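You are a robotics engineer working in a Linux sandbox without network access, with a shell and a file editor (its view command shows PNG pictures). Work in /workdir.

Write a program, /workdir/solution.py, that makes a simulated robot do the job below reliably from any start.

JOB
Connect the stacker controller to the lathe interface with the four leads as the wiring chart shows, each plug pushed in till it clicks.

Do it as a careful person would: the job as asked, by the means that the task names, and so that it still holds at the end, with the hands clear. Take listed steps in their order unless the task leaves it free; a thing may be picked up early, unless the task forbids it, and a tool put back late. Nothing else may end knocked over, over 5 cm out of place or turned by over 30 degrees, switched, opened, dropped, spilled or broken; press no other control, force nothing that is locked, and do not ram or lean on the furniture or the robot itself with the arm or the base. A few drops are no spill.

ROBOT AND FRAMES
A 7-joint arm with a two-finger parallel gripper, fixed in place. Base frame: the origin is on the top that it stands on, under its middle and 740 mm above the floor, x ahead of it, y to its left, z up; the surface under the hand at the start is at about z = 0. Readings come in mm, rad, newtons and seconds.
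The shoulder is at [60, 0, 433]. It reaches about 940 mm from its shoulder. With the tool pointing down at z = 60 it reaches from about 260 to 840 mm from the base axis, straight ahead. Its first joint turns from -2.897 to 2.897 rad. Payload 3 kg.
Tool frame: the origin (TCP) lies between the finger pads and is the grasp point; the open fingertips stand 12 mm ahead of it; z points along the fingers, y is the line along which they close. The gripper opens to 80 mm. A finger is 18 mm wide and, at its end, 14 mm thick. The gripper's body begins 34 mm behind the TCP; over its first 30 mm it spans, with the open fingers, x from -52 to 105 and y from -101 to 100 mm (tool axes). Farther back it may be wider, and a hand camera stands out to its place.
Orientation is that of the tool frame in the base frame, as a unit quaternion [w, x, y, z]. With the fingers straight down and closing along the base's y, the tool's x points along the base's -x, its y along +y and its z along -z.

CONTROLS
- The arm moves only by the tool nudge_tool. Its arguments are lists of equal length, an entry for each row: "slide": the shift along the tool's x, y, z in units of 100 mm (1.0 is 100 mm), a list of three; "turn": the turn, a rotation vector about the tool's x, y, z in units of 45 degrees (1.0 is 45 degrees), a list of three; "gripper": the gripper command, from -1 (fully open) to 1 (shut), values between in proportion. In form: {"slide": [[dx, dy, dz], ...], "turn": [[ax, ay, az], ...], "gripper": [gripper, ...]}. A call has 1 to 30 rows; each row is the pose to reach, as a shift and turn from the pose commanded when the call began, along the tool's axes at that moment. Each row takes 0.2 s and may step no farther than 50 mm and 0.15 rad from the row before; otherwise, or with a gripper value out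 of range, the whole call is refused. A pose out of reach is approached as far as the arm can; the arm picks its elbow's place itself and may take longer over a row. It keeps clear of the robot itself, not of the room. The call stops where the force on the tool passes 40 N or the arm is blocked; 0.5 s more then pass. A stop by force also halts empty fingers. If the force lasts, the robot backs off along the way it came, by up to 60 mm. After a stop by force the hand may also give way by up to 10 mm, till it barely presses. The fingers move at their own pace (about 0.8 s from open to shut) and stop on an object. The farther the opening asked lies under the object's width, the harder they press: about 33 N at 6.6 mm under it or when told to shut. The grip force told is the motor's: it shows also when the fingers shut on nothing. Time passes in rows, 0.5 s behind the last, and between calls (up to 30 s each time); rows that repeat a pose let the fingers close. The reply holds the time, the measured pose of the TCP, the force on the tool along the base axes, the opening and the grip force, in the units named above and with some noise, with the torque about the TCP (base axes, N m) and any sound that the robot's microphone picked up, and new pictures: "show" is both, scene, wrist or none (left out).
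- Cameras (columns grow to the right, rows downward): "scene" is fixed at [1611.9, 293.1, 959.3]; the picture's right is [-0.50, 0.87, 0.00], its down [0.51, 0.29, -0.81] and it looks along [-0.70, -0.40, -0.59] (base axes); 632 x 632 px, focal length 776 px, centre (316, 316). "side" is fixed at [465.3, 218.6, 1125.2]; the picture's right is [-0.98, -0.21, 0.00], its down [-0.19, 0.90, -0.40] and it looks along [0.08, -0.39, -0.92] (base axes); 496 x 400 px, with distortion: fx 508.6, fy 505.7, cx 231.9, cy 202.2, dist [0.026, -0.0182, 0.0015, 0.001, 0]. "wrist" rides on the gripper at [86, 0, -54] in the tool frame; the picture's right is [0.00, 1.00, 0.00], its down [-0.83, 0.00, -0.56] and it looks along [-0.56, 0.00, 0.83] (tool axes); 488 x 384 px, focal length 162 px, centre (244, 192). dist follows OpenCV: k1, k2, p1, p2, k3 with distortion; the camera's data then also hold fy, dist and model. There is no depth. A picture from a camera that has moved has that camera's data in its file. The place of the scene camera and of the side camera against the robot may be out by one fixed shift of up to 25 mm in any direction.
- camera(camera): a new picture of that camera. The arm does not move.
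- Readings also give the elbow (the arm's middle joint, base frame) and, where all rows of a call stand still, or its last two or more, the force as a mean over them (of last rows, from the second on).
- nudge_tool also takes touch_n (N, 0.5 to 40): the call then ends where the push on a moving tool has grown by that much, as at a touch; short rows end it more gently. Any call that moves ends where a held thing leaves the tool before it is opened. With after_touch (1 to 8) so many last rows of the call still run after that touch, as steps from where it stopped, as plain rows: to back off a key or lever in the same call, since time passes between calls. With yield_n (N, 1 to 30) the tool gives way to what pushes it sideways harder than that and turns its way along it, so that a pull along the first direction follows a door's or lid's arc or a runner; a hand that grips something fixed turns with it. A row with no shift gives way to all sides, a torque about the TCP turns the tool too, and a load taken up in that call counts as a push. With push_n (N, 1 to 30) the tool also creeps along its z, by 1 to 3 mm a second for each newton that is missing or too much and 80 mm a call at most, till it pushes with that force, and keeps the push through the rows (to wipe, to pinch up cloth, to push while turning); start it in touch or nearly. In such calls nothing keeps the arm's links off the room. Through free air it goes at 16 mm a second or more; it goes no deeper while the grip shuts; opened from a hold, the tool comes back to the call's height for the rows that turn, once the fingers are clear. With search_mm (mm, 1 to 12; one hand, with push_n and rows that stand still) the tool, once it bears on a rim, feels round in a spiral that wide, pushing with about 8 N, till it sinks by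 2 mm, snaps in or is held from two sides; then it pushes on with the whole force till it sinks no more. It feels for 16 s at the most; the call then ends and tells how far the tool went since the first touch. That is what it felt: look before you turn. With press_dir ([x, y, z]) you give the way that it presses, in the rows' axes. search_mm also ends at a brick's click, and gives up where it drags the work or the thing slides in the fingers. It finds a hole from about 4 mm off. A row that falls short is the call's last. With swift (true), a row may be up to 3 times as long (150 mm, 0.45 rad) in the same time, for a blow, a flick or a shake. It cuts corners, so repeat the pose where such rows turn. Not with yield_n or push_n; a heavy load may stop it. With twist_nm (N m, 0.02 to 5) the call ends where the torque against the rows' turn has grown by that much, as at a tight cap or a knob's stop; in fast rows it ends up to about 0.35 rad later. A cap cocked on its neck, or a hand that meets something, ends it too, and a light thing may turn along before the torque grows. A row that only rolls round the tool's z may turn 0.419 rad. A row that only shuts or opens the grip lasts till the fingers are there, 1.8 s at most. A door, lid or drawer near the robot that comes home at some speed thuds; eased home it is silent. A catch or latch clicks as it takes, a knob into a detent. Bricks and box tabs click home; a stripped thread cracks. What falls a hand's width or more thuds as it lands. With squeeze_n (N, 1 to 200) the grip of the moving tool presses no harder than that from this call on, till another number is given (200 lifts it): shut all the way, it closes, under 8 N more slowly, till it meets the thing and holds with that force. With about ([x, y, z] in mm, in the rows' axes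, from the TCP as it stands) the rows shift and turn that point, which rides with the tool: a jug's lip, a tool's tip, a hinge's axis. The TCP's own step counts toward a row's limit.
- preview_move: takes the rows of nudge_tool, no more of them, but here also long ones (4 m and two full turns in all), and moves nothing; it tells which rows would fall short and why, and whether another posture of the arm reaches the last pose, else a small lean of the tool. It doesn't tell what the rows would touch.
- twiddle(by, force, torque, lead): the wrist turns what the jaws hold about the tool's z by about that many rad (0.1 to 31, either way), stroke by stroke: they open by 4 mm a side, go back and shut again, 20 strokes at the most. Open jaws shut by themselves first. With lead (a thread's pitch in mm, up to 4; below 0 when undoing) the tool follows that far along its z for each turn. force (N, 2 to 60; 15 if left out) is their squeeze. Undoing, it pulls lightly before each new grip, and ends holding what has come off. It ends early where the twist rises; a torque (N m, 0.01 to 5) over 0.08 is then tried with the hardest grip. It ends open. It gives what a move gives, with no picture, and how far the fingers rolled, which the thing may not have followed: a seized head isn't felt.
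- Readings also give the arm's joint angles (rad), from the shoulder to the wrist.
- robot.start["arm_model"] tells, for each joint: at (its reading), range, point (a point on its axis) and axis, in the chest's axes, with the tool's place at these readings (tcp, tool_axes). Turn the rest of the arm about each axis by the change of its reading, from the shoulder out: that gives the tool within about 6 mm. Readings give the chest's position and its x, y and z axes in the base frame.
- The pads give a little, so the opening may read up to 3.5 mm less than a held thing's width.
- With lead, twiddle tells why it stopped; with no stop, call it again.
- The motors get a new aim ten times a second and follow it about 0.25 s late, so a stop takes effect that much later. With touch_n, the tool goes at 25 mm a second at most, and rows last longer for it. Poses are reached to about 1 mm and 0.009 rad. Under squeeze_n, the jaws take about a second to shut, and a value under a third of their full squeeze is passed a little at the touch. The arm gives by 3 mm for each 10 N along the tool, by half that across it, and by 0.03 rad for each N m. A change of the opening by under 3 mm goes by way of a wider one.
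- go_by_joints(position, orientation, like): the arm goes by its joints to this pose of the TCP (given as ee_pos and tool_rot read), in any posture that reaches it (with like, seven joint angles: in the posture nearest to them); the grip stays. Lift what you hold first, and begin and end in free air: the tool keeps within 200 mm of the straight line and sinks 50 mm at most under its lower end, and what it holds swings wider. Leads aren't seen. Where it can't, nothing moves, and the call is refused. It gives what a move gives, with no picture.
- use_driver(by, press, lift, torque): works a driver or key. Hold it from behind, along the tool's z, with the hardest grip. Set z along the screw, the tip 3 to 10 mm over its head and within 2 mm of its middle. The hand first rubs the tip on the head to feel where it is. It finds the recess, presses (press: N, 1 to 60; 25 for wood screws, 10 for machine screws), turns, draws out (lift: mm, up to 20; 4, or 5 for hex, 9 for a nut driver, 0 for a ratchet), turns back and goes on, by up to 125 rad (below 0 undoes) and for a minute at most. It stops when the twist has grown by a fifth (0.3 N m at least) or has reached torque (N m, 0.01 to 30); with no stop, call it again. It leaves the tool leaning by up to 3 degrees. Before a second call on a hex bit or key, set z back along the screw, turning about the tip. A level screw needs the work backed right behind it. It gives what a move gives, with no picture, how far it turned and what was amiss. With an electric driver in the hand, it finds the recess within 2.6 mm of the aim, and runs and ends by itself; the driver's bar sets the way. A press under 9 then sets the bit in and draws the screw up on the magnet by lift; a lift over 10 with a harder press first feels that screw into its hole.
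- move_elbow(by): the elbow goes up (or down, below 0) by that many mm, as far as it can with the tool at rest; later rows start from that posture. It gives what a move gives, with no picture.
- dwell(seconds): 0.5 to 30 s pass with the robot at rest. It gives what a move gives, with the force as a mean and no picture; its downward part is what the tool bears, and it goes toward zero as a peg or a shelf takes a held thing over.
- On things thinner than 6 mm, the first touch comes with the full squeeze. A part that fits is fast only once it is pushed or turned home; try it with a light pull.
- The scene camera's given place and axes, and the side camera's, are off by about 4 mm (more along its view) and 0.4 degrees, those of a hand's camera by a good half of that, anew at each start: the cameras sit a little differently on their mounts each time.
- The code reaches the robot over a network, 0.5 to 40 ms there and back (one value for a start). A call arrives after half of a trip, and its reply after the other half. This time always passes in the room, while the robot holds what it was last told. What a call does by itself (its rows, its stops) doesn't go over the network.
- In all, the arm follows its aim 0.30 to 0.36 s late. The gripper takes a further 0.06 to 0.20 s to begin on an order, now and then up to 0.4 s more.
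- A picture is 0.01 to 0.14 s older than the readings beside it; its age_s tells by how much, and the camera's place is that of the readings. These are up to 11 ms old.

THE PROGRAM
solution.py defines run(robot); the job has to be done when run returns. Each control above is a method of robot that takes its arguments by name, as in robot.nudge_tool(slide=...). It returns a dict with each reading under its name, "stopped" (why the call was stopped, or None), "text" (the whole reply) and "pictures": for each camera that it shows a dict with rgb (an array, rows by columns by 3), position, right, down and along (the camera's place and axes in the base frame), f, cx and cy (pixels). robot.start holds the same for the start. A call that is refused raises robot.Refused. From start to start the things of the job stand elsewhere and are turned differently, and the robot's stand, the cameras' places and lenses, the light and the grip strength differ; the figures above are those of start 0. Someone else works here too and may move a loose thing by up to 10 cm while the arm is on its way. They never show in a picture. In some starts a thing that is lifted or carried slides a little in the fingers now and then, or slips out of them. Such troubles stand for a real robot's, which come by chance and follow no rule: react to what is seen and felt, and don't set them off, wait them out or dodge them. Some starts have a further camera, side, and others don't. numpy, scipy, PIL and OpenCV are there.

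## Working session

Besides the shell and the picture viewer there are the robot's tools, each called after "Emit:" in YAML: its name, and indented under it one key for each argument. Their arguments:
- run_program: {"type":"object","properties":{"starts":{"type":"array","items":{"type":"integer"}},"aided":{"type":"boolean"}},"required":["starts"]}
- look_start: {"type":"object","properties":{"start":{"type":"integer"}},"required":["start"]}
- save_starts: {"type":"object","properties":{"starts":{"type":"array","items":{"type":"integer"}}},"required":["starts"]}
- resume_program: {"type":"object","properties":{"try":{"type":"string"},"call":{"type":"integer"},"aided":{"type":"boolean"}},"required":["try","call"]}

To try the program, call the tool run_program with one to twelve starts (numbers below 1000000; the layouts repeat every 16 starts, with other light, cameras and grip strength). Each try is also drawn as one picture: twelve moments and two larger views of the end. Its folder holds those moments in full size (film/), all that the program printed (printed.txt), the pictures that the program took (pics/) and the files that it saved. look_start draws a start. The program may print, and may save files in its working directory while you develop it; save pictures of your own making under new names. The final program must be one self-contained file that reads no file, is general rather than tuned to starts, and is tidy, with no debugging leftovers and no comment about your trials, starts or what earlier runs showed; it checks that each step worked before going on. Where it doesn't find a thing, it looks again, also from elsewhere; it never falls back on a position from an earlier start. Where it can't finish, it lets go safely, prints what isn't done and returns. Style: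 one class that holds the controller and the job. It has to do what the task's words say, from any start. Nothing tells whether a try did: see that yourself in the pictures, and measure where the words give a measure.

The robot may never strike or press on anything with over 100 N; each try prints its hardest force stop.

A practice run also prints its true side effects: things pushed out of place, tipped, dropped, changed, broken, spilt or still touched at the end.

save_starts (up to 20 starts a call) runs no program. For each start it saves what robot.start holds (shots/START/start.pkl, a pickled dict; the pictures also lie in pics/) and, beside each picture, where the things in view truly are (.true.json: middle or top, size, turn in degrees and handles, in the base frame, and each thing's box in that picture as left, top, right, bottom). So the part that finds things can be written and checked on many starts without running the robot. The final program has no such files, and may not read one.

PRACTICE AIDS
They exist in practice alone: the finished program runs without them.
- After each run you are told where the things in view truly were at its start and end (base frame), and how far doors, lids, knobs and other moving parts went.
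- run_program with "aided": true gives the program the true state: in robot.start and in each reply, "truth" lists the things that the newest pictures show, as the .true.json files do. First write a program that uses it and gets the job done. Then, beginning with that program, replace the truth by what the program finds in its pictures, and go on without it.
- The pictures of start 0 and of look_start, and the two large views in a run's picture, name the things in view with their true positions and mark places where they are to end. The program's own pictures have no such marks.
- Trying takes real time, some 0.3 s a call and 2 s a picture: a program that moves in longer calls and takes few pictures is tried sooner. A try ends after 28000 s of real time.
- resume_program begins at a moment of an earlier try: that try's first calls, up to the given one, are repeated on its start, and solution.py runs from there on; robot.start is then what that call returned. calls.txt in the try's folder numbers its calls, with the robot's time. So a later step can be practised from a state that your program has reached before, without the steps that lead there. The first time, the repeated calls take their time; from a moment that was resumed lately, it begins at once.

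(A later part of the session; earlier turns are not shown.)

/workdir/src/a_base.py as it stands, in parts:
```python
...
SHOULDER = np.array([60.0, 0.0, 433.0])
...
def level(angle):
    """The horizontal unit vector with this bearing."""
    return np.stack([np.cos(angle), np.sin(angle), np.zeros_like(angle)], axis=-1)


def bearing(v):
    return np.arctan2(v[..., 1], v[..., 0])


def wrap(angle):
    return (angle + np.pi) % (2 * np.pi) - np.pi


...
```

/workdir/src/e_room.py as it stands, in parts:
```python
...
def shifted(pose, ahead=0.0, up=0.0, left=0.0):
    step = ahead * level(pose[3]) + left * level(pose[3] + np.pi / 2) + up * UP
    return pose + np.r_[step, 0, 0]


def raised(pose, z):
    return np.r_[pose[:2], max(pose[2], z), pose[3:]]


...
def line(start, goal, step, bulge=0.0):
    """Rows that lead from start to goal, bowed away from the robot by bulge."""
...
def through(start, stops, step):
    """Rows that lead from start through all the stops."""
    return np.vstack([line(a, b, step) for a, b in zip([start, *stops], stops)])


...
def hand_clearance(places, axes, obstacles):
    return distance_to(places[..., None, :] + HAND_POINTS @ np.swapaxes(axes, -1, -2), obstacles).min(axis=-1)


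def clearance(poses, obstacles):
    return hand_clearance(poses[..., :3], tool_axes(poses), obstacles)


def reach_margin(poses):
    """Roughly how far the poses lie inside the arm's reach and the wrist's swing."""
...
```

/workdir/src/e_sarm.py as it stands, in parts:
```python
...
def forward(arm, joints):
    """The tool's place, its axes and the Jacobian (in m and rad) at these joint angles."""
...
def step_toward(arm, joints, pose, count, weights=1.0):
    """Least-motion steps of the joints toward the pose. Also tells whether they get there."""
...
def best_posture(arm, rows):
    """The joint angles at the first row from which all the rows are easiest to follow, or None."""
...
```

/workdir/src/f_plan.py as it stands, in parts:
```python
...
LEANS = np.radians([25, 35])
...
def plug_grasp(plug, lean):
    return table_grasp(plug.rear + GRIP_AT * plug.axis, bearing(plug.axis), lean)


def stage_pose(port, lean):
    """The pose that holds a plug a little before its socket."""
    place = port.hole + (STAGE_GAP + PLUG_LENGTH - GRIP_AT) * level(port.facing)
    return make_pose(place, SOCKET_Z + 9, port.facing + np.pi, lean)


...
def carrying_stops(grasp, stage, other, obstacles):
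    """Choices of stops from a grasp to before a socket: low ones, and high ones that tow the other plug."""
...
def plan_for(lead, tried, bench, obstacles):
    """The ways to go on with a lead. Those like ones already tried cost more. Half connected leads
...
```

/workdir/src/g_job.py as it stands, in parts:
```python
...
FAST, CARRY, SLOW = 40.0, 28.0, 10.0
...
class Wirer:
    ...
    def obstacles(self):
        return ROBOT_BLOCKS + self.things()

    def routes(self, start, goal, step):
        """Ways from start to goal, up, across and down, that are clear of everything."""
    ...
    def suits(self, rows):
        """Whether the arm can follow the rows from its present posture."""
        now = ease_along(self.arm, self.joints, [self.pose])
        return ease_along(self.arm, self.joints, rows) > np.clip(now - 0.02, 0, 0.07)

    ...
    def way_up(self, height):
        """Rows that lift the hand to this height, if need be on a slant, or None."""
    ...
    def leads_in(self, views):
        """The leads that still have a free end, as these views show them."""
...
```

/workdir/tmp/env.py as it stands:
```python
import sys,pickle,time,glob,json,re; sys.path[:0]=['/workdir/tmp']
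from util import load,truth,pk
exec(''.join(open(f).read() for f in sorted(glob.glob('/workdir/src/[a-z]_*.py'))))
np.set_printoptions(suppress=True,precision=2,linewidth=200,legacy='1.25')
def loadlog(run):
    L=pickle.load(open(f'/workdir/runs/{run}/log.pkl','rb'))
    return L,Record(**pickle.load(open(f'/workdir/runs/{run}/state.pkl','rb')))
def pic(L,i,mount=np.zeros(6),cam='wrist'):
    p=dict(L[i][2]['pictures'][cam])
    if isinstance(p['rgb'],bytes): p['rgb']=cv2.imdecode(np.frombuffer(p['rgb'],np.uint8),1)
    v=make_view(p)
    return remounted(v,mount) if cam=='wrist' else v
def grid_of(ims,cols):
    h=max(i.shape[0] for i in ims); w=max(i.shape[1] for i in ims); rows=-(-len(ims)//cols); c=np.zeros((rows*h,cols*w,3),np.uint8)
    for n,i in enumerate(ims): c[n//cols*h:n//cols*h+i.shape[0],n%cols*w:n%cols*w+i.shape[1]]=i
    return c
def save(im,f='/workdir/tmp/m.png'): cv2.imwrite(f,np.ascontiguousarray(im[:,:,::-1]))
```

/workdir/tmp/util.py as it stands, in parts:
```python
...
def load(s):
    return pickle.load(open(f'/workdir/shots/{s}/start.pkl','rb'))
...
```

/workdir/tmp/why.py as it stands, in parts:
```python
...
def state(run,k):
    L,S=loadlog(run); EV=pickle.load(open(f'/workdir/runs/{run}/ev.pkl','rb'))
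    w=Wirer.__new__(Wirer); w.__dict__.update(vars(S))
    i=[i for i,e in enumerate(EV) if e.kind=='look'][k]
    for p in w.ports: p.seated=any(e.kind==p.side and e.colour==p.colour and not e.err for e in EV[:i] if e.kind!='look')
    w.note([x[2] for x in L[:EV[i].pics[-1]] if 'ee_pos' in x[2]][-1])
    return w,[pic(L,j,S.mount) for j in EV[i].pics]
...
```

Emit:
run_program:
  starts: [2,3,4,6,7,8,10,11,12,13,14,15]

```text
start 2: the program ran to its end; ended at 754 s after 258 calls; force stops 0; side effects: none; picture: runs/018_start2/film.png
truly, at the start (base frame, mm): yellow lead middle [401.0, -244.0, 3.0]; yellow plug middle [686.0, -233.0, 7.0], turned -86.0 degrees; yellow plug middle [117.0, -255.0, 7.0], turned -86.0 degrees; blue lead middle [361.0, -168.0, 3.0]; blue plug middle [644.0, -153.0, 7.0], turned -78.0 degrees; blue plug middle [78.0, -165.0, 7.0], turned -89.0 degrees; red lead middle [342.0, -344.0, 3.0]; red plug middle [626.0, -356.0, 7.0], turned -92.0 degrees; red plug middle [57.0, -331.0, 7.0], turned -91.0 degrees; green lead middle [385.0, -205.0, 7.0]; green plug middle [650.0, -114.0, 7.0], turned 116.0 degrees; green plug middle [108.0, -212.0, 7.0], turned -104.0 degrees
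truly, at the end (base frame, mm): yellow lead middle [400.0, -257.0, 21.0]; yellow plug middle [560.0, -385.0, 50.0], turned -75.0 degrees; yellow plug middle [240.0, -385.0, 50.0], turned -177.0 degrees; blue lead middle [329.0, -267.0, 30.0]; blue plug middle [510.0, -384.0, 49.0], turned -74.0 degrees; blue plug middle [140.0, -385.0, 50.0], turned 169.0 degrees; red lead middle [379.0, -239.0, 21.0]; red plug middle [460.0, -384.0, 49.0], turned 180.0 degrees; red plug middle [290.0, -384.0, 50.0], turned 101.0 degrees; green lead middle [316.0, -249.0, 36.0]; green plug middle [410.0, -384.0, 51.0], turned 72.0 degrees; green plug middle [190.0, -384.0, 49.0], turned -2.0 degrees
True 8
real 723 calls 258

start 3: the program ran to its end; ended at 505 s after 181 calls; force stops 0; side effects: none; picture: runs/018_start3/film.png
truly, at the start (base frame, mm): yellow lead middle [455.0, -315.0, 3.0]; yellow plug middle [739.0, -304.0, 7.0], turned -87.0 degrees; yellow plug middle [171.0, -326.0, 7.0], turned -86.0 degrees; blue lead middle [515.0, -64.0, 3.0]; blue plug middle [799.0, -54.0, 7.0], turned -87.0 degrees; blue plug middle [230.0, -74.0, 7.0], turned -87.0 degrees; red lead middle [322.0, -304.0, 3.0]; red plug middle [606.0, -292.0, 7.0], turned -87.0 degrees; red plug middle [37.0, -316.0, 7.0], turned -86.0 degrees; green lead middle [449.0, -153.0, 3.0]; green plug middle [732.0, -122.0, 7.0], turned -82.0 degrees; green plug middle [166.0, -185.0, 7.0], turned -83.0 degrees
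truly, at the end (base frame, mm): yellow lead middle [449.0, -207.0, 22.0]; yellow plug middle [610.0, -335.0, 50.0], turned -160.0 degrees; yellow plug middle [290.0, -335.0, 50.0], turned -45.0 degrees; blue lead middle [377.0, -218.0, 29.0]; blue plug middle [560.0, -335.0, 50.0], turned -11.0 degrees; blue plug middle [190.0, -335.0, 50.0], turned 110.0 degrees; red lead middle [424.0, -190.0, 20.0]; red plug middle [510.0, -335.0, 50.0], turned -180.0 degrees; red plug middle [340.0, -335.0, 50.0], turned 137.0 degrees; green lead middle [360.0, -194.0, 25.0]; green plug middle [460.0, -335.0, 50.0], turned 17.0 degrees; green plug middle [240.0, -335.0, 50.0], turned 180.0 degrees
True 8
real 478 calls 181

start 4: the program ran to its end; ended at 586 s after 200 calls; force stops 0; side effects: none; picture: runs/018_start4/film.png
truly, at the start (base frame, mm): yellow lead middle [434.0, -309.0, 4.0]; yellow plug middle [712.0, -327.0, 7.0], turned -83.0 degrees; yellow plug middle [155.0, -275.0, 7.0], turned -88.0 degrees; blue lead middle [405.0, -129.0, 3.0]; blue plug middle [689.0, -108.0, 7.0], turned -85.0 degrees; blue plug middle [121.0, -150.0, 7.0], turned -85.0 degrees; red lead middle [408.0, -286.0, 3.0]; red plug middle [683.0, -247.0, 7.0], turned -92.0 degrees; red plug middle [135.0, -332.0, 7.0], turned -94.0 degrees; green lead middle [283.0, -181.0, 3.0]; green plug middle [562.0, -127.0, 7.0], turned -66.0 degrees; green plug middle [4.0, -236.0, 7.0], turned -78.0 degrees
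truly, at the end (base frame, mm): yellow lead middle [397.0, -256.0, 21.0]; yellow plug middle [560.0, -384.0, 49.0], turned -80.0 degrees; yellow plug middle [240.0, -384.0, 49.0], turned 97.0 degrees; blue lead middle [327.0, -267.0, 29.0]; blue plug middle [510.0, -385.0, 50.0], turned -129.0 degrees; red lead middle [388.0, -241.0, 20.0]; red plug middle [460.0, -384.0, 49.0], turned -74.0 degrees; red plug middle [290.0, -385.0, 50.0], turned 161.0 degrees; green lead middle [302.0, -243.0, 30.0]; green plug middle [410.0, -385.0, 50.0], turned 0.0 degrees; green plug middle [190.0, -385.0, 50.0], turned 0.0 degrees
True 8
real 572 calls 200

start 6: the program ran to its end; ended at 560 s after 206 calls; force stops 0; side effects: none; picture: runs/018_start6/film.png
truly, at the start (base frame, mm): yellow lead middle [569.0, -138.0, 3.0]; yellow plug middle [842.0, -194.0, 7.0], turned -95.0 degrees; yellow plug middle [294.0, -98.0, 7.0], turned -84.0 degrees; blue lead middle [458.0, 39.0, 3.0]; blue plug middle [743.0, 41.0, 7.0], turned -89.0 degrees; blue plug middle [174.0, 37.0, 7.0], turned -89.0 degrees; red lead middle [415.0, -152.0, 4.0]; red plug middle [698.0, -123.0, 7.0], turned -93.0 degrees; red plug middle [131.0, -171.0, 7.0], turned -82.0 degrees; green lead middle [472.0, -49.0, 3.0]; green plug middle [756.0, -56.0, 7.0], turned -90.0 degrees; green plug middle [187.0, -44.0, 7.0], turned -90.0 degrees
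truly, at the end (base frame, mm): yellow lead middle [496.0, -108.0, 20.0]; yellow plug middle [660.0, -235.0, 50.0], turned -53.0 degrees; yellow plug middle [340.0, -235.0, 50.0], turned 127.0 degrees; blue lead middle [429.0, -120.0, 23.0]; blue plug middle [610.0, -235.0, 50.0], turned -68.0 degrees; blue plug middle [240.0, -235.0, 50.0], turned 166.0 degrees; red lead middle [494.0, -91.0, 22.0]; red plug middle [560.0, -234.0, 49.0], turned -68.0 degrees; red plug middle [390.0, -235.0, 50.0], turned -179.0 degrees; green lead middle [398.0, -95.0, 23.0]; green plug middle [510.0, -235.0, 50.0], turned -39.0 degrees; green plug middle [290.0, -235.0, 50.0], turned 75.0 degrees
True 8
real 565 calls 206

start 7: the program ran to its end; ended at 1250 s after 507 calls; force stops 0; side effects: none; picture: runs/018_start7/film.png
truly, at the start (base frame, mm): yellow lead middle [444.0, -225.0, 3.0]; yellow plug middle [729.0, -221.0, 7.0], turned -88.0 degrees; yellow plug middle [160.0, -228.0, 7.0], turned -88.0 degrees; blue lead middle [525.0, 11.0, 3.0]; blue plug middle [805.0, -37.0, 7.0], turned -99.0 degrees; blue plug middle [244.0, 59.0, 7.0], turned -99.0 degrees; red lead middle [508.0, -106.0, 3.0]; red plug middle [792.0, -120.0, 7.0], turned -92.0 degrees; red plug middle [224.0, -91.0, 7.0], turned -92.0 degrees; green lead middle [336.0, -144.0, 3.0]; green plug middle [621.0, -133.0, 7.0], turned -86.0 degrees; green plug middle [52.0, -156.0, 7.0], turned -87.0 degrees
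truly, at the end (base frame, mm): yellow lead middle [447.0, -107.0, 22.0]; yellow plug middle [610.0, -235.0, 50.0], turned -26.0 degrees; yellow plug middle [290.0, -234.0, 51.0], turned -99.0 degrees; blue lead middle [532.0, 26.0, 13.0]; blue plug middle [560.0, -235.0, 50.0], turned -19.0 degrees; blue plug middle [396.0, 151.0, 7.0], turned 132.0 degrees; red lead middle [449.0, -93.0, 24.0]; red plug middle [510.0, -235.0, 50.0], turned -34.0 degrees; red plug middle [340.0, -234.0, 50.0], turned -76.0 degrees; green lead middle [405.0, -209.0, 27.0]; green plug middle [460.0, -235.0, 50.0], turned -1.0 degrees; green plug middle [169.0, -204.0, 7.0], turned -104.0 degrees
False 6
real 1090 calls 507

start 8: the program ran to its end; ended at 698 s after 313 calls; force stops 0; side effects: none; picture: runs/018_start8/film.png
truly, at the start (base frame, mm): yellow lead middle [472.0, -287.0, 3.0]; yellow plug middle [756.0, -301.0, 7.0], turned -93.0 degrees; yellow plug middle [189.0, -290.0, 7.0], turned -89.0 degrees; blue lead middle [472.0, -58.0, 3.0]; blue plug middle [752.0, -113.0, 7.0], turned -100.0 degrees; blue plug middle [193.0, -4.0, 7.0], turned -100.0 degrees; red lead middle [327.0, -278.0, 5.0]; red plug middle [552.0, -131.0, 7.0], turned -42.0 degrees; red plug middle [52.0, -314.0, 7.0], turned -88.0 degrees; green lead middle [318.0, -225.0, 3.0]; green plug middle [602.0, -241.0, 7.0], turned -92.0 degrees; green plug middle [34.0, -211.0, 7.0], turned -92.0 degrees
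truly, at the end (base frame, mm): yellow lead middle [472.0, -286.0, 3.0]; yellow plug middle [756.0, -301.0, 7.0], turned -94.0 degrees; yellow plug middle [189.0, -290.0, 7.0], turned -89.0 degrees; blue lead middle [379.0, -217.0, 31.0]; blue plug middle [560.0, -335.0, 50.0], turned -169.0 degrees; blue plug middle [190.0, -335.0, 50.0], turned -171.0 degrees; red lead middle [399.0, -205.0, 26.0]; red plug middle [510.0, -335.0, 50.0], turned 176.0 degrees; red plug middle [340.0, -335.0, 50.0], turned 180.0 degrees; green lead middle [362.0, -199.0, 21.0]; green plug middle [460.0, -335.0, 50.0], turned -40.0 degrees; green plug middle [240.0, -334.0, 49.0], turned 120.0 degrees
Trying again: none of the free plugs can be got hold of.
Trying again: none of the free plugs can be got hold of.
Trying again: none of the free plugs can be got hold of.
Trying again: none of the free plugs can be got hold of.
Trying again: none of the free plugs can be got hold of.
Trying again: none of the free plugs can be got hold of.
Trying again: none of the free plugs can be got hold of.
Trying again: none of the free plugs can be got hold of.
Trying again: none of the free plugs can be got hold of.
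Trying again: none of the free plugs can be got hold of.
Trying again: none of the free plugs can be got hold of.
Trying again: none of the free plugs can be got hold of.
Trying again: none of the free plugs can be got hold of.
Trying again: none of the free plugs can be got hold of.
Trying again: none of the free plugs can be got hold of.
Trying again: none of the free plugs can be got hold of.
Trying again: none of the free plugs can be got hold of.
Trying again: none of the free plugs can be got hold of.
Trying again: none of the free plugs can be got hold of.
False 6
real 569 calls 313

start 10: the program ran to its end; ended at 494 s after 258 calls; force stops 0; side effects: none; picture: runs/018_start10/film.png
truly, at the start (base frame, mm): yellow lead middle [362.0, -455.0, 3.0]; yellow plug middle [554.0, -665.0, 7.0], turned -137.0 degrees; yellow plug middle [170.0, -244.0, 7.0], turned -136.0 degrees; blue lead middle [473.0, -378.0, 5.0]; blue plug middle [644.0, -597.0, 7.0], turned 58.0 degrees; blue plug middle [313.0, -149.0, 7.0], turned -130.0 degrees; red lead middle [255.0, -435.0, 3.0]; red plug middle [450.0, -642.0, 7.0], turned -136.0 degrees; red plug middle [61.0, -227.0, 7.0], turned -136.0 degrees; green lead middle [425.0, -331.0, 3.0]; green plug middle [655.0, -499.0, 7.0], turned -122.0 degrees; green plug middle [197.0, -161.0, 7.0], turned -125.0 degrees
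truly, at the end (base frame, mm): yellow lead middle [349.0, -429.0, 21.0]; yellow plug middle [372.0, -633.0, 50.0], turned 86.0 degrees; yellow plug middle [145.0, -406.0, 50.0], turned -14.0 degrees; blue lead middle [287.0, -384.0, 26.0]; blue plug middle [336.0, -597.0, 50.0], turned -44.0 degrees; blue plug middle [75.0, -336.0, 50.0], turned -46.0 degrees; red lead middle [255.0, -435.0, 3.0]; red plug middle [450.0, -642.0, 7.0], turned -136.0 degrees; red plug middle [61.0, -227.0, 7.0], turned -136.0 degrees; green lead middle [288.0, -352.0, 23.0]; green plug middle [266.0, -526.0, 50.0], turned 157.0 degrees; green plug middle [110.0, -371.0, 50.0], turned 146.0 degrees
Trying again: none of the free plugs can be got hold of.
Trying again: none of the free plugs can be got hold of.
Trying again: none of the free plugs can be got hold of.
Trying again: none of the free plugs can be got hold of.
Trying again: none of the free plugs can be got hold of.
Trying again: none of the free plugs can be got hold of.
Trying again: none of the free plugs can be got hold of.
Trying again: none of the free plugs can be got hold of.
Trying again: none of the free plugs can be got hold of.
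Trying again: none of the free plugs can be got hold of.
Trying again: none of the free plugs can be got hold of.
Trying again: none of the free plugs can be got hold of.
Trying again: none of the free plugs can be got hold of.
Trying again: none of the free plugs can be got hold of.
Trying again: none of the free plugs can be got hold of.
Trying again: none of the free plugs can be got hold of.
Trying again: none of the free plugs can be got hold of.
Trying again: none of the free plugs can be got hold of.
Trying again: none of the free plugs can be got hold of.
Trying again: none of the free plugs can be got hold of.
False 6
real 412 calls 258

start 11: the program ran to its end; ended at 710 s after 261 calls; force stops 0; side effects: none; picture: runs/018_start11/film.png
truly, at the start (base frame, mm): yellow lead middle [566.0, -119.0, 3.0]; yellow plug middle [846.0, -73.0, 7.0], turned -82.0 degrees; yellow plug middle [283.0, -156.0, 7.0], turned -80.0 degrees; blue lead middle [606.0, -35.0, 5.0]; blue plug middle [885.0, -28.0, 7.0], turned 101.0 degrees; blue plug middle [347.0, 56.0, 7.0], turned -127.0 degrees; red lead middle [507.0, -96.0, 4.0]; red plug middle [788.0, -122.0, 7.0], turned -94.0 degrees; red plug middle [224.0, -71.0, 7.0], turned -96.0 degrees; green lead middle [573.0, 30.0, 3.0]; green plug middle [853.0, 81.0, 7.0], turned -76.0 degrees; green plug middle [295.0, -31.0, 7.0], turned -78.0 degrees
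truly, at the end (base frame, mm): yellow lead middle [593.0, -64.0, 24.0]; yellow plug middle [760.0, -184.0, 50.0], turned -60.0 degrees; yellow plug middle [440.0, -184.0, 50.0], turned 78.0 degrees; blue lead middle [533.0, -69.0, 24.0]; blue plug middle [710.0, -184.0, 50.0], turned 146.0 degrees; blue plug middle [340.0, -184.0, 50.0], turned 158.0 degrees; red lead middle [548.0, -44.0, 22.0]; red plug middle [660.0, -184.0, 50.0], turned 33.0 degrees; red plug middle [490.0, -184.0, 50.0], turned 75.0 degrees; green lead middle [516.0, -47.0, 21.0]; green plug middle [610.0, -184.0, 50.0], turned -152.0 degrees; green plug middle [390.0, -184.0, 50.0], turned 49.0 degrees
True 8
real 726 calls 261

start 12: the program ran to its end; ended at 842 s after 310 calls; force stops 0; side effects: none; picture: runs/018_start12/film.png
truly, at the start (base frame, mm): yellow lead middle [509.0, -228.0, 4.0]; yellow plug middle [792.0, -219.0, 7.0], turned -85.0 degrees; yellow plug middle [226.0, -228.0, 7.0], turned -91.0 degrees; blue lead middle [399.0, -163.0, 6.0]; blue plug middle [680.0, -116.0, 7.0], turned -85.0 degrees; blue plug middle [117.0, -195.0, 7.0], turned 89.0 degrees; red lead middle [583.0, -224.0, 3.0]; red plug middle [856.0, -157.0, 7.0], turned -78.0 degrees; red plug middle [309.0, -279.0, 7.0], turned -87.0 degrees; green lead middle [419.0, -179.0, 3.0]; green plug middle [700.0, -167.0, 7.0], turned -78.0 degrees; green plug middle [139.0, -158.0, 7.0], turned -90.0 degrees
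truly, at the end (base frame, mm): yellow lead middle [499.0, -206.0, 21.0]; yellow plug middle [660.0, -335.0, 50.0], turned -31.0 degrees; yellow plug middle [340.0, -334.0, 49.0], turned 110.0 degrees; blue lead middle [430.0, -216.0, 30.0]; blue plug middle [610.0, -335.0, 50.0], turned -150.0 degrees; blue plug middle [240.0, -335.0, 50.0], turned -76.0 degrees; red lead middle [437.0, -205.0, 26.0]; red plug middle [560.0, -334.0, 49.0], turned -91.0 degrees; red plug middle [390.0, -335.0, 50.0], turned 179.0 degrees; green lead middle [401.0, -196.0, 21.0]; green plug middle [510.0, -335.0, 50.0], turned -166.0 degrees; green plug middle [290.0, -335.0, 50.0], turned 106.0 degrees
Trying again: the lead slipped out of the fingers.
True 8
real 847 calls 310

start 13: the program ran to its end; ended at 731 s after 291 calls; force stops 0; side effects: none; picture: runs/018_start13/film.png
truly, at the start (base frame, mm): yellow lead middle [367.0, -250.0, 3.0]; yellow plug middle [648.0, -206.0, 7.0], turned -80.0 degrees; yellow plug middle [85.0, -293.0, 7.0], turned -80.0 degrees; blue lead middle [552.0, -188.0, 3.0]; blue plug middle [832.0, -149.0, 7.0], turned -84.0 degrees; blue plug middle [274.0, -236.0, 7.0], turned -84.0 degrees; red lead middle [534.0, -283.0, 3.0]; red plug middle [815.0, -244.0, 7.0], turned -81.0 degrees; red plug middle [252.0, -322.0, 7.0], turned -81.0 degrees; green lead middle [520.0, -184.0, 4.0]; green plug middle [804.0, -200.0, 7.0], turned -91.0 degrees; green plug middle [238.0, -173.0, 7.0], turned -89.0 degrees
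truly, at the end (base frame, mm): yellow lead middle [491.0, -205.0, 26.0]; yellow plug middle [660.0, -335.0, 50.0], turned -179.0 degrees; yellow plug middle [340.0, -335.0, 50.0], turned 115.0 degrees; blue lead middle [430.0, -217.0, 31.0]; blue plug middle [611.0, -334.0, 50.0], turned 9.0 degrees; blue plug middle [240.0, -335.0, 50.0], turned -82.0 degrees; red lead middle [483.0, -198.0, 22.0]; red plug middle [560.0, -335.0, 50.0], turned -25.0 degrees; red plug middle [390.0, -335.0, 50.0], turned 5.0 degrees; green lead middle [410.0, -201.0, 21.0]; green plug middle [510.0, -335.0, 50.0], turned -95.0 degrees; green plug middle [290.0, -335.0, 50.0], turned 150.0 degrees
Trying again: the blue lead is not where it was seen.
Trying again: the fingers did not get hold of the blue lead.
Trying again: the lead caught on something.
True 8
real 733 calls 291

start 14: the program ran to its end; ended at 656 s after 238 calls; force stops 0; side effects: none; picture: runs/018_start14/film.png
truly, at the start (base frame, mm): yellow lead middle [543.0, 201.0, 4.0]; yellow plug middle [696.0, 441.0, 7.0], turned -35.0 degrees; yellow plug middle [397.0, -42.0, 7.0], turned -35.0 degrees; blue lead middle [400.0, 271.0, 3.0]; blue plug middle [599.0, 475.0, 7.0], turned -43.0 degrees; blue plug middle [201.0, 68.0, 7.0], turned -43.0 degrees; red lead middle [523.0, 197.0, 3.0]; red plug middle [728.0, 390.0, 7.0], turned -44.0 degrees; red plug middle [343.0, -21.0, 7.0], turned -34.0 degrees; green lead middle [419.0, 127.0, 3.0]; green plug middle [606.0, 342.0, 7.0], turned -39.0 degrees; green plug middle [234.0, -88.0, 7.0], turned -40.0 degrees
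truly, at the end (base frame, mm): yellow lead middle [494.0, 200.0, 23.0]; yellow plug middle [703.0, 230.0, 50.0], turned -119.0 degrees; yellow plug middle [477.0, 4.0, 50.0], turned 126.0 degrees; blue lead middle [464.0, 147.0, 27.0]; blue plug middle [668.0, 195.0, 50.0], turned -25.0 degrees; blue plug middle [406.0, -67.0, 50.0], turned -135.0 degrees; red lead middle [493.0, 218.0, 21.0]; red plug middle [632.0, 160.0, 50.0], turned 54.0 degrees; red plug middle [512.0, 39.0, 50.0], turned -177.0 degrees; green lead middle [436.0, 153.0, 27.0]; green plug middle [597.0, 124.0, 50.0], turned -64.0 degrees; green plug middle [442.0, -31.0, 50.0], turned -135.0 degrees; wiring chart middle [1035.0, 263.0, 133.0], turned -141.0 degrees
True 8
real 695 calls 238

start 15: the program ran to its end; ended at 706 s after 299 calls; force stops 0; side effects: none; picture: runs/018_start15/film.png
truly, at the start (base frame, mm): yellow lead middle [470.0, 103.0, 3.0]; yellow plug middle [682.0, 294.0, 7.0], turned -48.0 degrees; yellow plug middle [257.0, -86.0, 7.0], turned -47.0 degrees; blue lead middle [505.0, 281.0, 6.0]; blue plug middle [729.0, 452.0, 7.0], turned 121.0 degrees; blue plug middle [261.0, 145.0, 7.0], turned -78.0 degrees; red lead middle [575.0, 216.0, 3.0]; red plug middle [788.0, 405.0, 7.0], turned -47.0 degrees; red plug middle [362.0, 27.0, 7.0], turned -45.0 degrees; green lead middle [397.0, 238.0, 3.0]; green plug middle [599.0, 437.0, 7.0], turned -49.0 degrees; green plug middle [186.0, 50.0, 7.0], turned -58.0 degrees
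truly, at the end (base frame, mm): yellow lead middle [471.0, 103.0, 3.0]; yellow plug middle [682.0, 294.0, 7.0], turned -47.0 degrees; yellow plug middle [257.0, -86.0, 7.0], turned -47.0 degrees; blue lead middle [424.0, 179.0, 22.0]; blue plug middle [632.0, 230.0, 50.0], turned 45.0 degrees; blue plug middle [371.0, -31.0, 50.0], turned 45.0 degrees; red lead middle [435.0, 238.0, 22.0]; red plug middle [597.0, 195.0, 50.0], turned -4.0 degrees; red plug middle [477.0, 75.0, 50.0], turned -139.0 degrees; green lead middle [388.0, 184.0, 24.0]; green plug middle [562.0, 160.0, 50.0], turned 31.0 degrees; green plug middle [406.0, 4.0, 50.0], turned -26.0 degrees
Trying again: the lead slipped out of the fingers.
Trying again: the hand was stopped: stopped in row 1: the arm was blocked (hand on something outside); the commanded pose is now the measured one.
Trying again: none of the free plugs can be got hold of.
Trying again: none of the free plugs can be got hold of.
Trying again: none of the free plugs can be got hold of.
Trying again: none of the free plugs can be got hold of.
Trying again: none of the free plugs can be got hold of.
Trying again: none of the free plugs can be got hold of.
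Trying again: none of the free plugs can be got hold of.
Trying again: none of the free plugs can be got hold of.
Trying again: none of the free plugs can be got hold of.
Trying again: none of the free plugs can be got hold of.
Trying again: none of the free plugs can be got hold of.
Trying again: none of the free plugs can be got hold of.
Trying again: none of the free plugs can be got hold of.
Trying again: none of the free plugs can be got hold of.
Trying again: none of the free plugs can be got hold of.
Trying again: none of the free plugs can be got hold of.
False 6
real 617 calls 299
```

```bash
cd /workdir && python3 tmp/maps.py 018_start7:3:23 018_start8:0:1 018_start8:8:9 018_start10:0:1 018_start15:0:1; grep -n -B9 -A6 "hand on something" runs/018_start15/log.txt | cut -c1-200 | head -40
```

```text
54-= see_leads [{colour=red seated=[] ends=[{rear=[381.5  47.9   7. ] axis=<-135.0,0.0> seen=True}, {rear=[771.6 390.6   7. ] axis=<37.5,0.0> seen=True}]}, {colour=yellow seated=[] ends=[{rear=[275.4 
55-   #38 nudge 18  t 87.2 [785.7, 400.5, 54.2] F [0.2, 0.0, 0.2] w 22.0 j [ 0.2  1.5  0.5  1.  -0.9  0.2 -2.9]  
56-@ PLAN 3 red shift cost 227 [786.7 402.1  16.  397.5  35. ] top 71
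57-> take
58-   #39 camera pic 39
59-   #40 nudge 4  t 88.7 [787.0, 402.3, 34.5] F [-0.3, 0.6, -1.1] w 22.0 j [ 0.2  1.6  0.5  0.9 -0.9  0.2 -2.9]  
60-   #41 nudge 2  t 89.7 [787.1, 403.5, 32.9] F [0.1, -1.0, 1.1] w 22.0 j [ 0.2  1.6  0.5  0.9 -0.9  0.2 -3. ]  
61-   #42 nudge 2  t 90.8 [786.0, 403.4, 33.4] F [0.8, -0.6, -0.8] w 22.0 j [ 0.2  1.6  0.5  0.9 -0.9  0.3 -3. ]  
62-   #43 nudge 7 {'touch_n': 3} t 92.9 [786.9, 402.9, 19.8] F [0.2, 0.9, 0.2] w 22.0 j [ 0.2  1.6  0.5  0.8 -0.9  0.2 -3. ]  
63:   #44 nudge 3  t 93.7 [786.8, 403.4, 19.8] F [0.0, -0.4, 0.6] w 13.2 j [ 0.2  1.6  0.5  0.8 -0.9  0.2 -3. ]  stopped in row 1: the arm was blocked (hand on something outside); the
64:! take the hand was stopped: stopped in row 1: the arm was blocked (hand on something outside); the commanded pose is now the measured one
65:! plan the hand was stopped: stopped in row 1: the arm was blocked (hand on something outside); the commanded pose is now the measured one
66-> recover
67-   #45 nudge 3  t 95.1 [786.9, 403.3, 19.8] F [0.3, 0.3, -0.9] w 22.4 j [ 0.2  1.6  0.5  0.8 -0.9  0.2 -3. ]  
68-   #46 nudge 5  t 96.8 [787.0, 403.5, 59.4] F [0.3, 0.2, 0.2] w 22.4 j [ 0.2  1.5  0.5  1.  -0.9  0.2 -2.9]  
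69-> see_leads
70-   #47 nudge 18  t 101.0 [439.9, 454.5, 213.4] F [-0.7, -0.2, 0.1] w 22.4 j [ 1.   0.5 -0.   2.  -0.6  0.9 -0.9]  
71-   #48 camera pic 48
```

View /workdir/tmp/m.png

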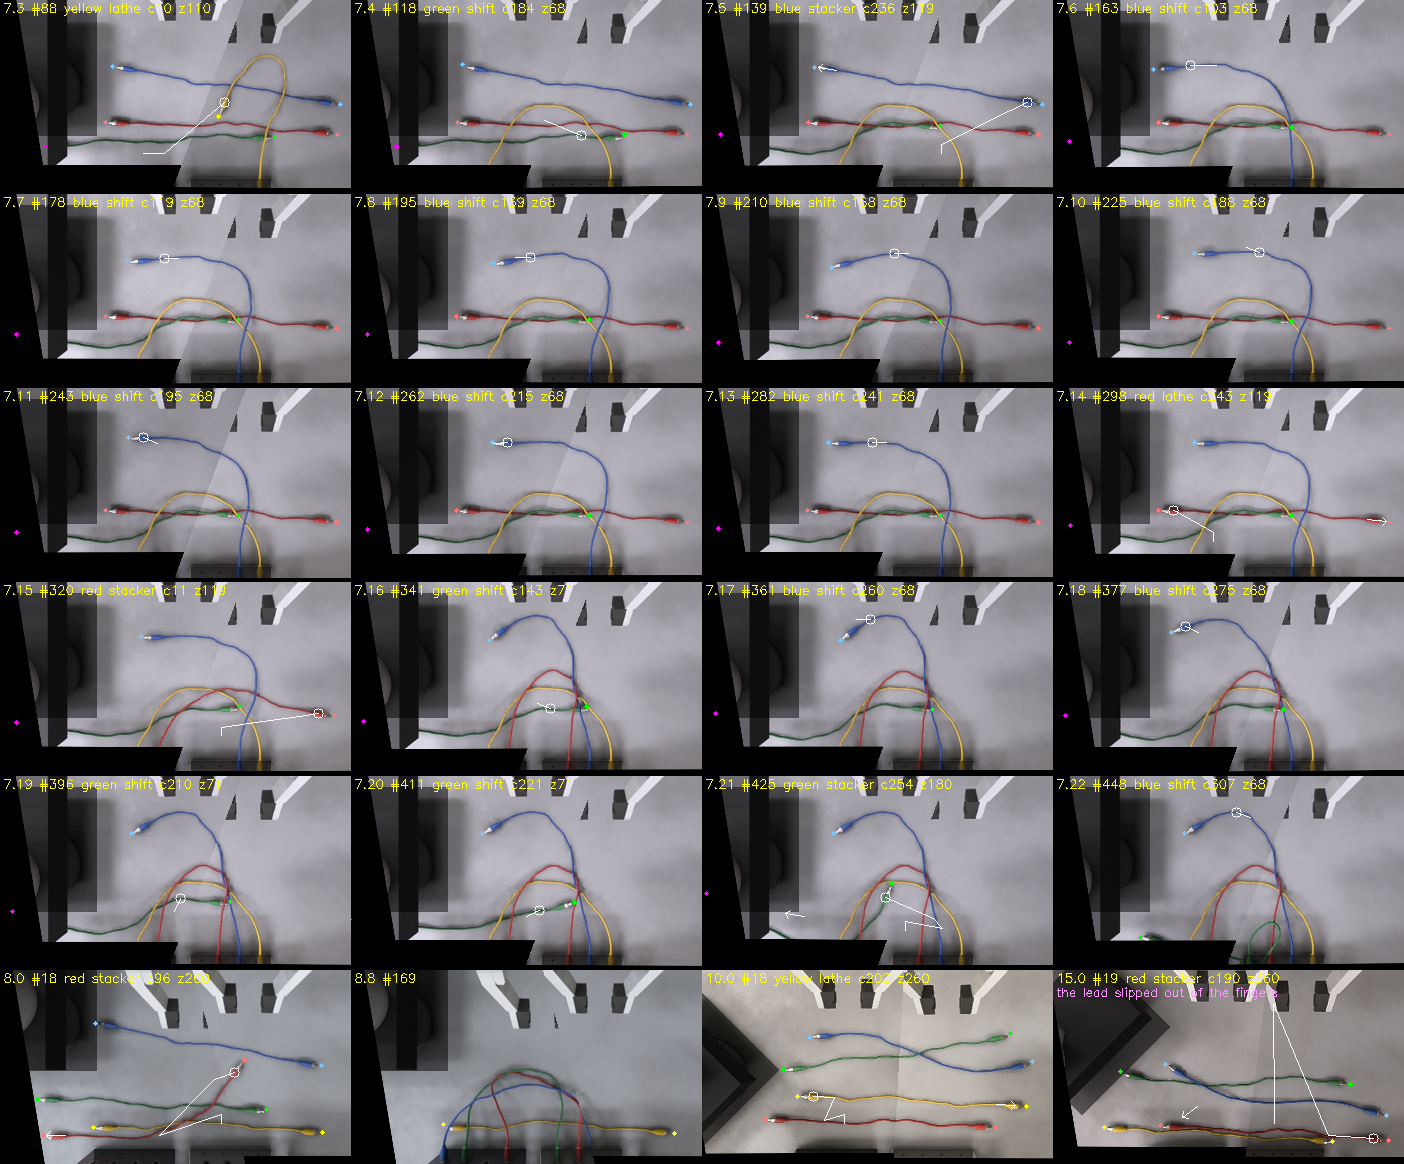

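```bash
cd /workdir && for a in "018_start8 8" "018_start10 7" "018_start15 12" "018_start7 8" "018_start7 4"; do echo "== $a"; python3 tmp/why.py $a 3; done; cat > tmp/t1.py <<'EOF'
exec(open('/workdir/tmp/env.py').read())
for r in sorted(glob.glob('/workdir/runs/018_*')+glob.glob('/workdir/runs/015_*')):
    L,S=loadlog(r.split('/')[-1]); b=S.bench; uv=lambda p:(round((p[:3]-b.middle)@b.along),round((p[:3]-b.middle)@b.out))
    EV=pickle.load(open(r+'/ev.pkl','rb'))
    print(r[-7:],'chart',uv(S.chart.foot),round(np.degrees(wrap(S.chart.facing-bearing(b.out)))),'base',uv(np.zeros(3)),'sh',uv(SHOULDER),[(c[0],uv(p)) for c,p,a,s in EV[0].ends if uv(p)[1]<125], sum(e.kind=='look' for e in EV))
EOF
python3 tmp/t1.py
```

```text
== 018_start8 8
yellow [((334, 51), -7, True, 27, [-7, 42, 58, -10, 42, 58]), ((-188, 59), 173, True, 27, [-41, 135, -1, -47, 162, -1])]
== 018_start10 7
red [((-270, 82), -180, True, 27, [-15, 79, 52, -19, 109, 52]), ((246, 66), -7, True, 27, [-31, 72, 38, -30, 75, 38])]
    S 139 (-289, 82) lean 0 -> (-183, 188) 68 [-0.4  0.7 -0.6  2.8  2.1  0.5 -2.3]
== 018_start15 12
yellow [((-303, 57), 180, True, 27, [4, 55, 58, -9, 77, 58]), ((213, 27), 0, True, 27, [-40, 28, 58, -42, 28, 58])]
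    S 174 (-322, 57) lean 0 -> (-375, 4) 68 [-1.1  0.6  0.3  2.7 -2.4  0.2  0.8]
== 018_start7 8
red [((370, 132), -8, True, 27, [69, 77, 58, 61, 85, 58]), ((-155, 158), 180, True, 27, [-1, 55, 49, 7, 86, 49])]
    C 243 (-174, 158) lean 35 -> (-100, 117) 119 [-1.3  0.7  0.6  2.7 -1.2  0.8  0.5]
    C 244 (-174, 158) lean 35 -> (-49, 85) 119 [-0.9  0.6  0.3  2.8 -0.9  0.6  0.4]
    C 246 (-174, 158) lean 35 -> (-100, 117) 180 [ 0.1  0.5 -0.3  2.8  0.1  0.4 -0.3]
green [((95, 148), 0, True, 27, [24, 54, -2, 32, 54, -2]), ((-402, 98), 172, False, 27, [-49, 9, 58, -50, 16, 58])]
    C 392 (114, 148) lean 25 -> (337, 425) 260 None
    C 399 (114, 148) lean 35 -> (337, 425) 260 None
    C 448 (114, 148) lean 25 -> (424, 295) 260 None
blue [((-49, 315), -173, True, 27, [100, 130, 58, 116, 166, 58])]
    S 95 (-68, 312) lean 0 -> (-108, 312) 68 [ 0.5  0.6  0.   2.5  2.3  0.  -2. ]
    S 95 (-68, 312) lean 0 -> (-108, 312) 68 [-0.4  0.6  0.3  2.6 -2.   0.2 -1.4]
    S 99 (-9, 321) lean 0 -> (-49, 321) 68 [-0.4  0.6  0.3  2.5 -1.7  0.2  1.3]
== 018_start7 4
red [((370, 132), -8, True, 27, [69, 77, 49, 61, 85, 49]), ((-151, 158), 180, True, 27, [0, 58, 21, 7, 89, 21])]
    C 240 (-170, 158) lean 35 -> (-99, 117) 119 [-0.9  0.6  0.3  2.8 -0.9  0.6  0.4]
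    C 240 (-170, 158) lean 35 -> (-47, 86) 119 [-0.9  0.6  0.3  2.8 -0.9  0.6  0.4]
    C 243 (-170, 158) lean 35 -> (-99, 117) 180 [ 0.1  0.5 -0.3  2.8  0.1  0.4 -0.3]
green [((194, 115), 7, True, 27, [0, 25, -2, -6, 25, -2]), ((-322, 95), -177, False, 27, [-49, 8, 58, -50, 20, 58])]
    S 184 (134, 121) lean 0 -> (32, 163) 68 [-0.7  0.7  0.3  2.2 -0.8  0.3  0.5]
    S 185 (134, 121) lean 0 -> (32, 163) 68 [-0.7  0.7  0.3  2.2 -0.8  0.3 -2.7]
    S 188 (114, 123) lean 0 -> (12, 165) 68 [-0.7  0.7  0.3  2.3 -0.9  0.2 -2.7]
blue [((380, 216), -8, True, 27, [127, 76, 49, 115, 84, 49]), ((-137, 303), 165, True, 27, [11, 56, 58, 28, 86, 58])]
    C 237 (398, 213) lean 25 -> (302, 125) 119 [-0.4  1.1  0.3  1.5 -1.1  0.2 -2.3]
    C 239 (398, 213) lean 25 -> (302, 125) 180 [-0.4  1.1  0.3  1.5 -1.1  0.2 -2.3]
    C 240 (398, 213) lean 25 -> (371, 113) 119 [-0.4  1.1  0.3  1.5 -1.1  0.2 -2.3]
_start0 chart (484, -76) -7 base (-450, 350) sh (-390, 350) [('r', (210, 42)), ('r', (-312, 82))] 9
_start1 chart (501, -49) -8 base (-400, 401) sh (-400, 341) [('r', (-248, 62)), ('y', (158, 39)), ('y', (-354, 90))] 11
_start5 chart (484, -85) 12 base (-450, 300) sh (-390, 300) [('r', (362, 67)), ('r', (-156, 60)), ('y', (158, 110)), ('y', (-362, 82))] 12
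_start9 chart (490, -135) 4 base (-400, 350) sh (-340, 350) [('y', (327, 57)), ('g', (-288, 87))] 10
start10 chart (482, -59) 4 base (-500, 201) sh (-457, 244) [('r', (250, 66)), ('r', (-270, 82)), ('y', (338, 124))] 26
start11 chart (496, -96) 6 base (-549, 200) sh (-489, 200) [('r', (212, 78)), ('y', (-240, 49))] 12
start12 chart (480, -107) 4 base (-451, 350) sh (-391, 350) [('r', (-114, 73)), ('y', (-202, 122))] 15
start13 chart (507, -61) 4 base (-450, 350) sh (-390, 350) [('r', (343, 105)), ('r', (-172, 33)), ('y', (-344, 62)), ('b', (-152, 116))] 14
start14 chart (478, -106) -4 base (-451, 349) sh (-408, 307) [('r', (318, 109)), ('r', (-198, 99)), ('y', (-174, 42)), ('g', (-324, 124))] 10
start15 chart (499, -60) 7 base (-451, 298) sh (-409, 256) [('r', (-147, 64)), ('r', (369, 32)), ('y', (-303, 57)), ('y', (213, 29)), ('b', (363, 110))] 26
_start2 chart (483, -112) 2 base (-350, 398) sh (-290, 399) [('r', (253, 45)), ('r', (-271, 69))] 12
_start3 chart (480, -113) 4 base (-399, 349) sh (-339, 349) [('r', (180, 58)), ('r', (-340, 36)), ('y', (-204, 26)), ('y', (316, 47))] 8
_start4 chart (492, -123) 0 base (-349, 400) sh (-289, 400) [('r', (-192, 68)), ('y', (340, 71))] 9
_start6 chart (493, -127) 2 base (-450, 249) sh (-390, 249) [('r', (-298, 80)), ('y', (368, 59))] 9
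_start7 chart (481, -82) 10 base (-400, 251) sh (-340, 251) [('y', (303, 29)), ('y', (-197, 25)), ('g', (195, 115)), ('g', (-320, 95))] 26
_start8 chart (506, -52) -4 base (-400, 349) sh (-340, 349) [('r', (-326, 36)), ('y', (332, 53)), ('y', (-186, 60)), ('g', (174, 110))] 26
```

```bash
cd /workdir && cat > tmp/t1.py <<'EOF'
__name__='x'; exec(open('/workdir/tmp/why.py').read())
w,views=state('018_start7',8); obs=w.obstacles(); b=w.bench
l=[l for l in w.leads_in(views) if l.colour=='blue'][0]; e=l.ends[0]; port=l.ports[0]
for lean in LEANS:
    g=plug_grasp(e,lean); st=stage_pose(port,lean); print(g,st,'stage',[clearance(st,[o]).round(0) for o in obs],reach_margin(st))
    for a,u,lf in ((-25, 60, 0), (0, 45, 0), (0, 45, 60), (0, 45, -60),(35,0,0),(47,0,0)):
        o=shifted(st,a,u,lf); print('  ',a,u,lf,clearance(o,obs).round(0),reach_margin(o).round(0))
    stops=carrying_stops(g,st,None,obs); shares=np.linspace(0,1,9)[1:,None]
    ways=(stops[:, :-1, None] * (1 - shares) + stops[:, 1:, None] * shares).reshape(len(stops), -1, 5)
    print(reach_margin(ways).min(axis=1), clearance(ways,obs).min(axis=1), clearance(ways,obs).argmin(axis=1), reach_margin(ways).argmin(axis=1))
class Fake:
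    Refused=KeyError
for run,k in (('018_start10',7),('018_start15',12)):
    w,views=state(run,k); obs=w.obstacles()
    p=[p for l in w.leads_in(views) for p in plan_for(l,[],w.bench,obs)][0]
    above=shifted(p.grasp,up=40); then=through(above,[p.grasp,*p.stops],FAST)
    print(run,above,clearance(above,obs),reach_margin(above),[(w.suits(r),w.suits([*r,*then])) for r in w.routes(w.pose,above,FAST)])
    for height,out in ((160, 0), (240, 0), (160, 90), (240, 90), (320, 120)):
        over = raised(above + np.r_[out * level(bearing(above[:3] - SHOULDER)), 0, 0], height); d=line(over,above,20)
        posture, rise = best_posture(w.arm, np.array([over, *d, *then])), w.way_up(height)
        print('  ',height,out,reach_margin(over).round(0),clearance(d,obs).min().round(0),posture,rise is not None)
        if posture is not None and rise is not None:
            joints = step_toward(w.arm, w.joints, rise[-1], 20)[0]; path=[forward(w.arm,q) for q in np.linspace(joints,posture,20)]
            print('      ',joints,min(hand_clearance(p_,a,obs) for p_,a,_ in path),min(p_[2] for p_,_,_ in path))
EOF
python3 tmp/t1.py; ls runs/018_start7/film | head -20
```

```text
[332.38  61.77  15.68   3.27   0.44] [ 189.34 -181.31   59.      4.71    0.44] stage [7.0, -6.0, 176.0, 38.0, 143.0, 413.0, 314.0, 43.0, 265.0] -5.249070437663221
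   -25 60 0 -6.0 -68.0
   0 45 0 -6.0 -44.0
   0 45 60 23.0 -21.0
   0 45 -60 -66.0 -50.0
   35 0 0 -6.0 10.0
   47 0 0 -6.0 16.0
[-22.89 -20.69 -20.69 -42.24 -23.39 -20.69] [-5.83 -5.83 -5.83 -5.83 -5.83 -5.83] [31 31 31 31 31 31] [21 23 23 18 21 23]
[332.38  61.77  15.99   3.27   0.61] [ 189.34 -181.31   59.      4.71    0.61] stage [-4.0, -6.0, 147.0, 52.0, 146.0, 416.0, 315.0, 46.0, 265.0] -6.61911232810894
   -25 60 0 -16.0 -69.0
   0 45 0 -6.0 -45.0
   0 45 60 12.0 -20.0
   0 45 -60 -66.0 -51.0
   35 0 0 -6.0 10.0
   47 0 0 -6.0 17.0
[-20.96 -20.44 -20.44 -34.16 -22.13 -20.44] [-5.87 -5.87 -5.87 -5.87 -5.87 -5.87] [31 31 31 31 31 31] [22 23 23 20 22 23]
018_start10 [  64.96 -232.58   53.      2.36    0.  ] 9.216109972271369 8.199031130823784 [(False, False), (False, False), (False, False), (False, False), (False, False), (False, False), (False, False), (False, False)]
   160 0 -57.0 9.0 None True
   240 0 -69.0 9.0 None True
   160 90 28.0 2.0 None True
   240 90 20.0 6.0 None True
   320 120 67.0 7.0 None True
018_start15 [261.97 -80.02  53.     3.93   0.  ] 8.647581777422658 -1.4503023844658287 [(False, False), (False, False), (False, False), (False, False), (False, False), (False, False), (False, False), (False, False)]
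   160 0 -71.0 9.0 None True
   240 0 -85.0 9.0 None True
   160 90 13.0 9.0 None True
   240 90 5.0 9.0 None True
   320 120 52.0 9.0 None True
00_0s.png
01_24s.png
02_65s.png
03_92s.png
04_182s.png
05_239s.png
06_365s.png
07_470s.png
08_679s.png
09_862s.png
10_1150s.png
11_1250s.png
```

```bash
cd /workdir && cat > tmp/t1.py <<'EOF'
__name__='x'; exec(open('/workdir/tmp/why.py').read())
w,views=state('018_start7',8); obs=w.obstacles(); b=w.bench
port=[p for p in w.ports if p.colour=='blue' and p.side=='lathe'][0]
print(w.arm.limits, w.arm.points, w.arm.at, w.arm.tcp)
def allp(pose):
    out=[]; az=bearing(pose[:3]-SHOULDER)
    for sw in (-1.,-.6,0,.6,1.):
        for roll in (0,-1.5,1.5,-2.6,2.6):
            seed=[az-0.6*sw,0.5,sw,2.2,roll,0.7,np.pi+az-pose[3]-0.8*roll]
            q,ok=step_toward(w.arm,np.array(seed),pose,40,np.arange(7)!=2)
            if ok and (q>w.arm.limits[0]).all() and (q<w.arm.limits[1]).all() and not any(np.abs(q-o).max()<.1 for o in out): out.append(q)
    return np.array(out).round(2).tolist()
st=stage_pose(port,LEANS[0])
for a,u,lf in ((0,0,0),(47,0,0),(0, 45, 0), (0, 45, 60),(0,30,100)):
    print(a,u,lf,reach_margin(shifted(st,a,u,lf)).round(0),allp(shifted(st,a,u,lf)))
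for p in ([64.96,-232.58,53,2.36,0],[64.96,-232.58,13,2.36,0],[261.97,-80.02,13,3.93,0]): print(p,reach_margin(np.array(p)),allp(np.array(p)))
EOF
python3 tmp/t1.py; python3 - <<'EOF'
import cv2,numpy as np
ims=[cv2.imread(f'/workdir/runs/018_start7/film/{n}.png') for n in ('00_0s','05_239s','08_679s')]
print(ims[0].shape); cv2.imwrite('/workdir/tmp/m.png',np.hstack([cv2.resize(i[:400,250:],None,fx=1.3,fy=1.3) for i in ims]))
EOF
```

```text
[[-2.86 -1.73 -2.86  0.1  -2.86 -0.58 -3.65]
 [ 2.86  1.73  2.86  3.04  2.86  3.12  2.08]] [[  60.      0.08  433.  ]
 [  60.      0.08  433.  ]
 [  67.6   -12.13  748.7 ]
 [ 109.97  -82.74  745.  ]
 [ 274.86 -358.11  518.6 ]
 [ 274.86 -358.11  518.6 ]
 [ 320.13 -433.63  411.6 ]] [-1.02  0.05 -0.01  2.35  0.    0.74 -1.03] [ 320.13 -433.63  311.6 ]
0 0 0 -5.0 [[-0.86, 0.48, 0.0, 2.85, -2.62, 0.59, 0.22], [-1.79, 0.61, 0.6, 2.92, -2.57, 0.85, -0.29]]
47 0 0 16.0 [[-1.01, 0.48, 0.0, 2.77, -2.68, 0.53, 0.11], [-1.89, 0.61, 0.6, 2.83, -2.58, 0.76, -0.4]]
0 45 0 -44.0 [[-0.1, 0.36, -0.6, 2.89, -2.71, 0.35, 0.5], [-0.9, 0.26, 0.0, 2.94, -2.55, 0.48, 0.08], [-1.66, 0.31, 0.6, 2.98, -2.48, 0.62, -0.19]]
0 45 60 -21.0 [[-0.0, 0.4, -0.6, 2.77, -2.48, 0.25, 0.37], [-0.75, 0.29, 0.0, 2.84, -2.3, 0.43, -0.02], [-1.45, 0.35, 0.6, 2.88, -2.25, 0.6, -0.23], [-2.01, 0.59, 1.0, 2.93, -2.24, 0.86, -0.48]]
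0 30 100 13.0 [[0.37, 0.74, -0.6, 2.98, 0.08, -0.53, -1.73], [0.09, 0.52, -0.6, 2.65, -2.42, 0.17, 0.43], [-0.65, 0.38, 0.0, 2.74, -2.19, 0.42, -0.04], [-1.36, 0.46, 0.6, 2.79, -2.15, 0.65, -0.27], [-1.94, 0.79, 1.0, 2.84, -2.19, 1.02, -0.54]]
[64.96, -232.58, 53, 2.36, 0] 8.200964800028288 [[-0.42, 0.73, -0.6, 2.77, 2.13, 0.46, -2.3], [-1.55, 0.64, 0.0, 3.0, -0.0, -0.5, -0.77], [-2.68, 0.73, 0.6, 2.77, -2.13, 0.46, 0.76]]
[64.96, -232.58, 13, 2.36, 0] 39.987589281642244 [[-0.33, 0.95, -0.6, 2.7, 2.23, 0.62, -2.25], [-2.77, 0.95, 0.6, 2.7, -2.23, 0.62, 0.72]]
[261.97, -80.02, 13, 3.93, 0] 31.58484616100651 [[0.91, 0.97, -0.6, 2.73, 2.28, 0.66, -2.65], [-1.66, 0.96, 0.6, 2.73, -2.28, 0.65, 0.32]]
(400, 640, 3)
```

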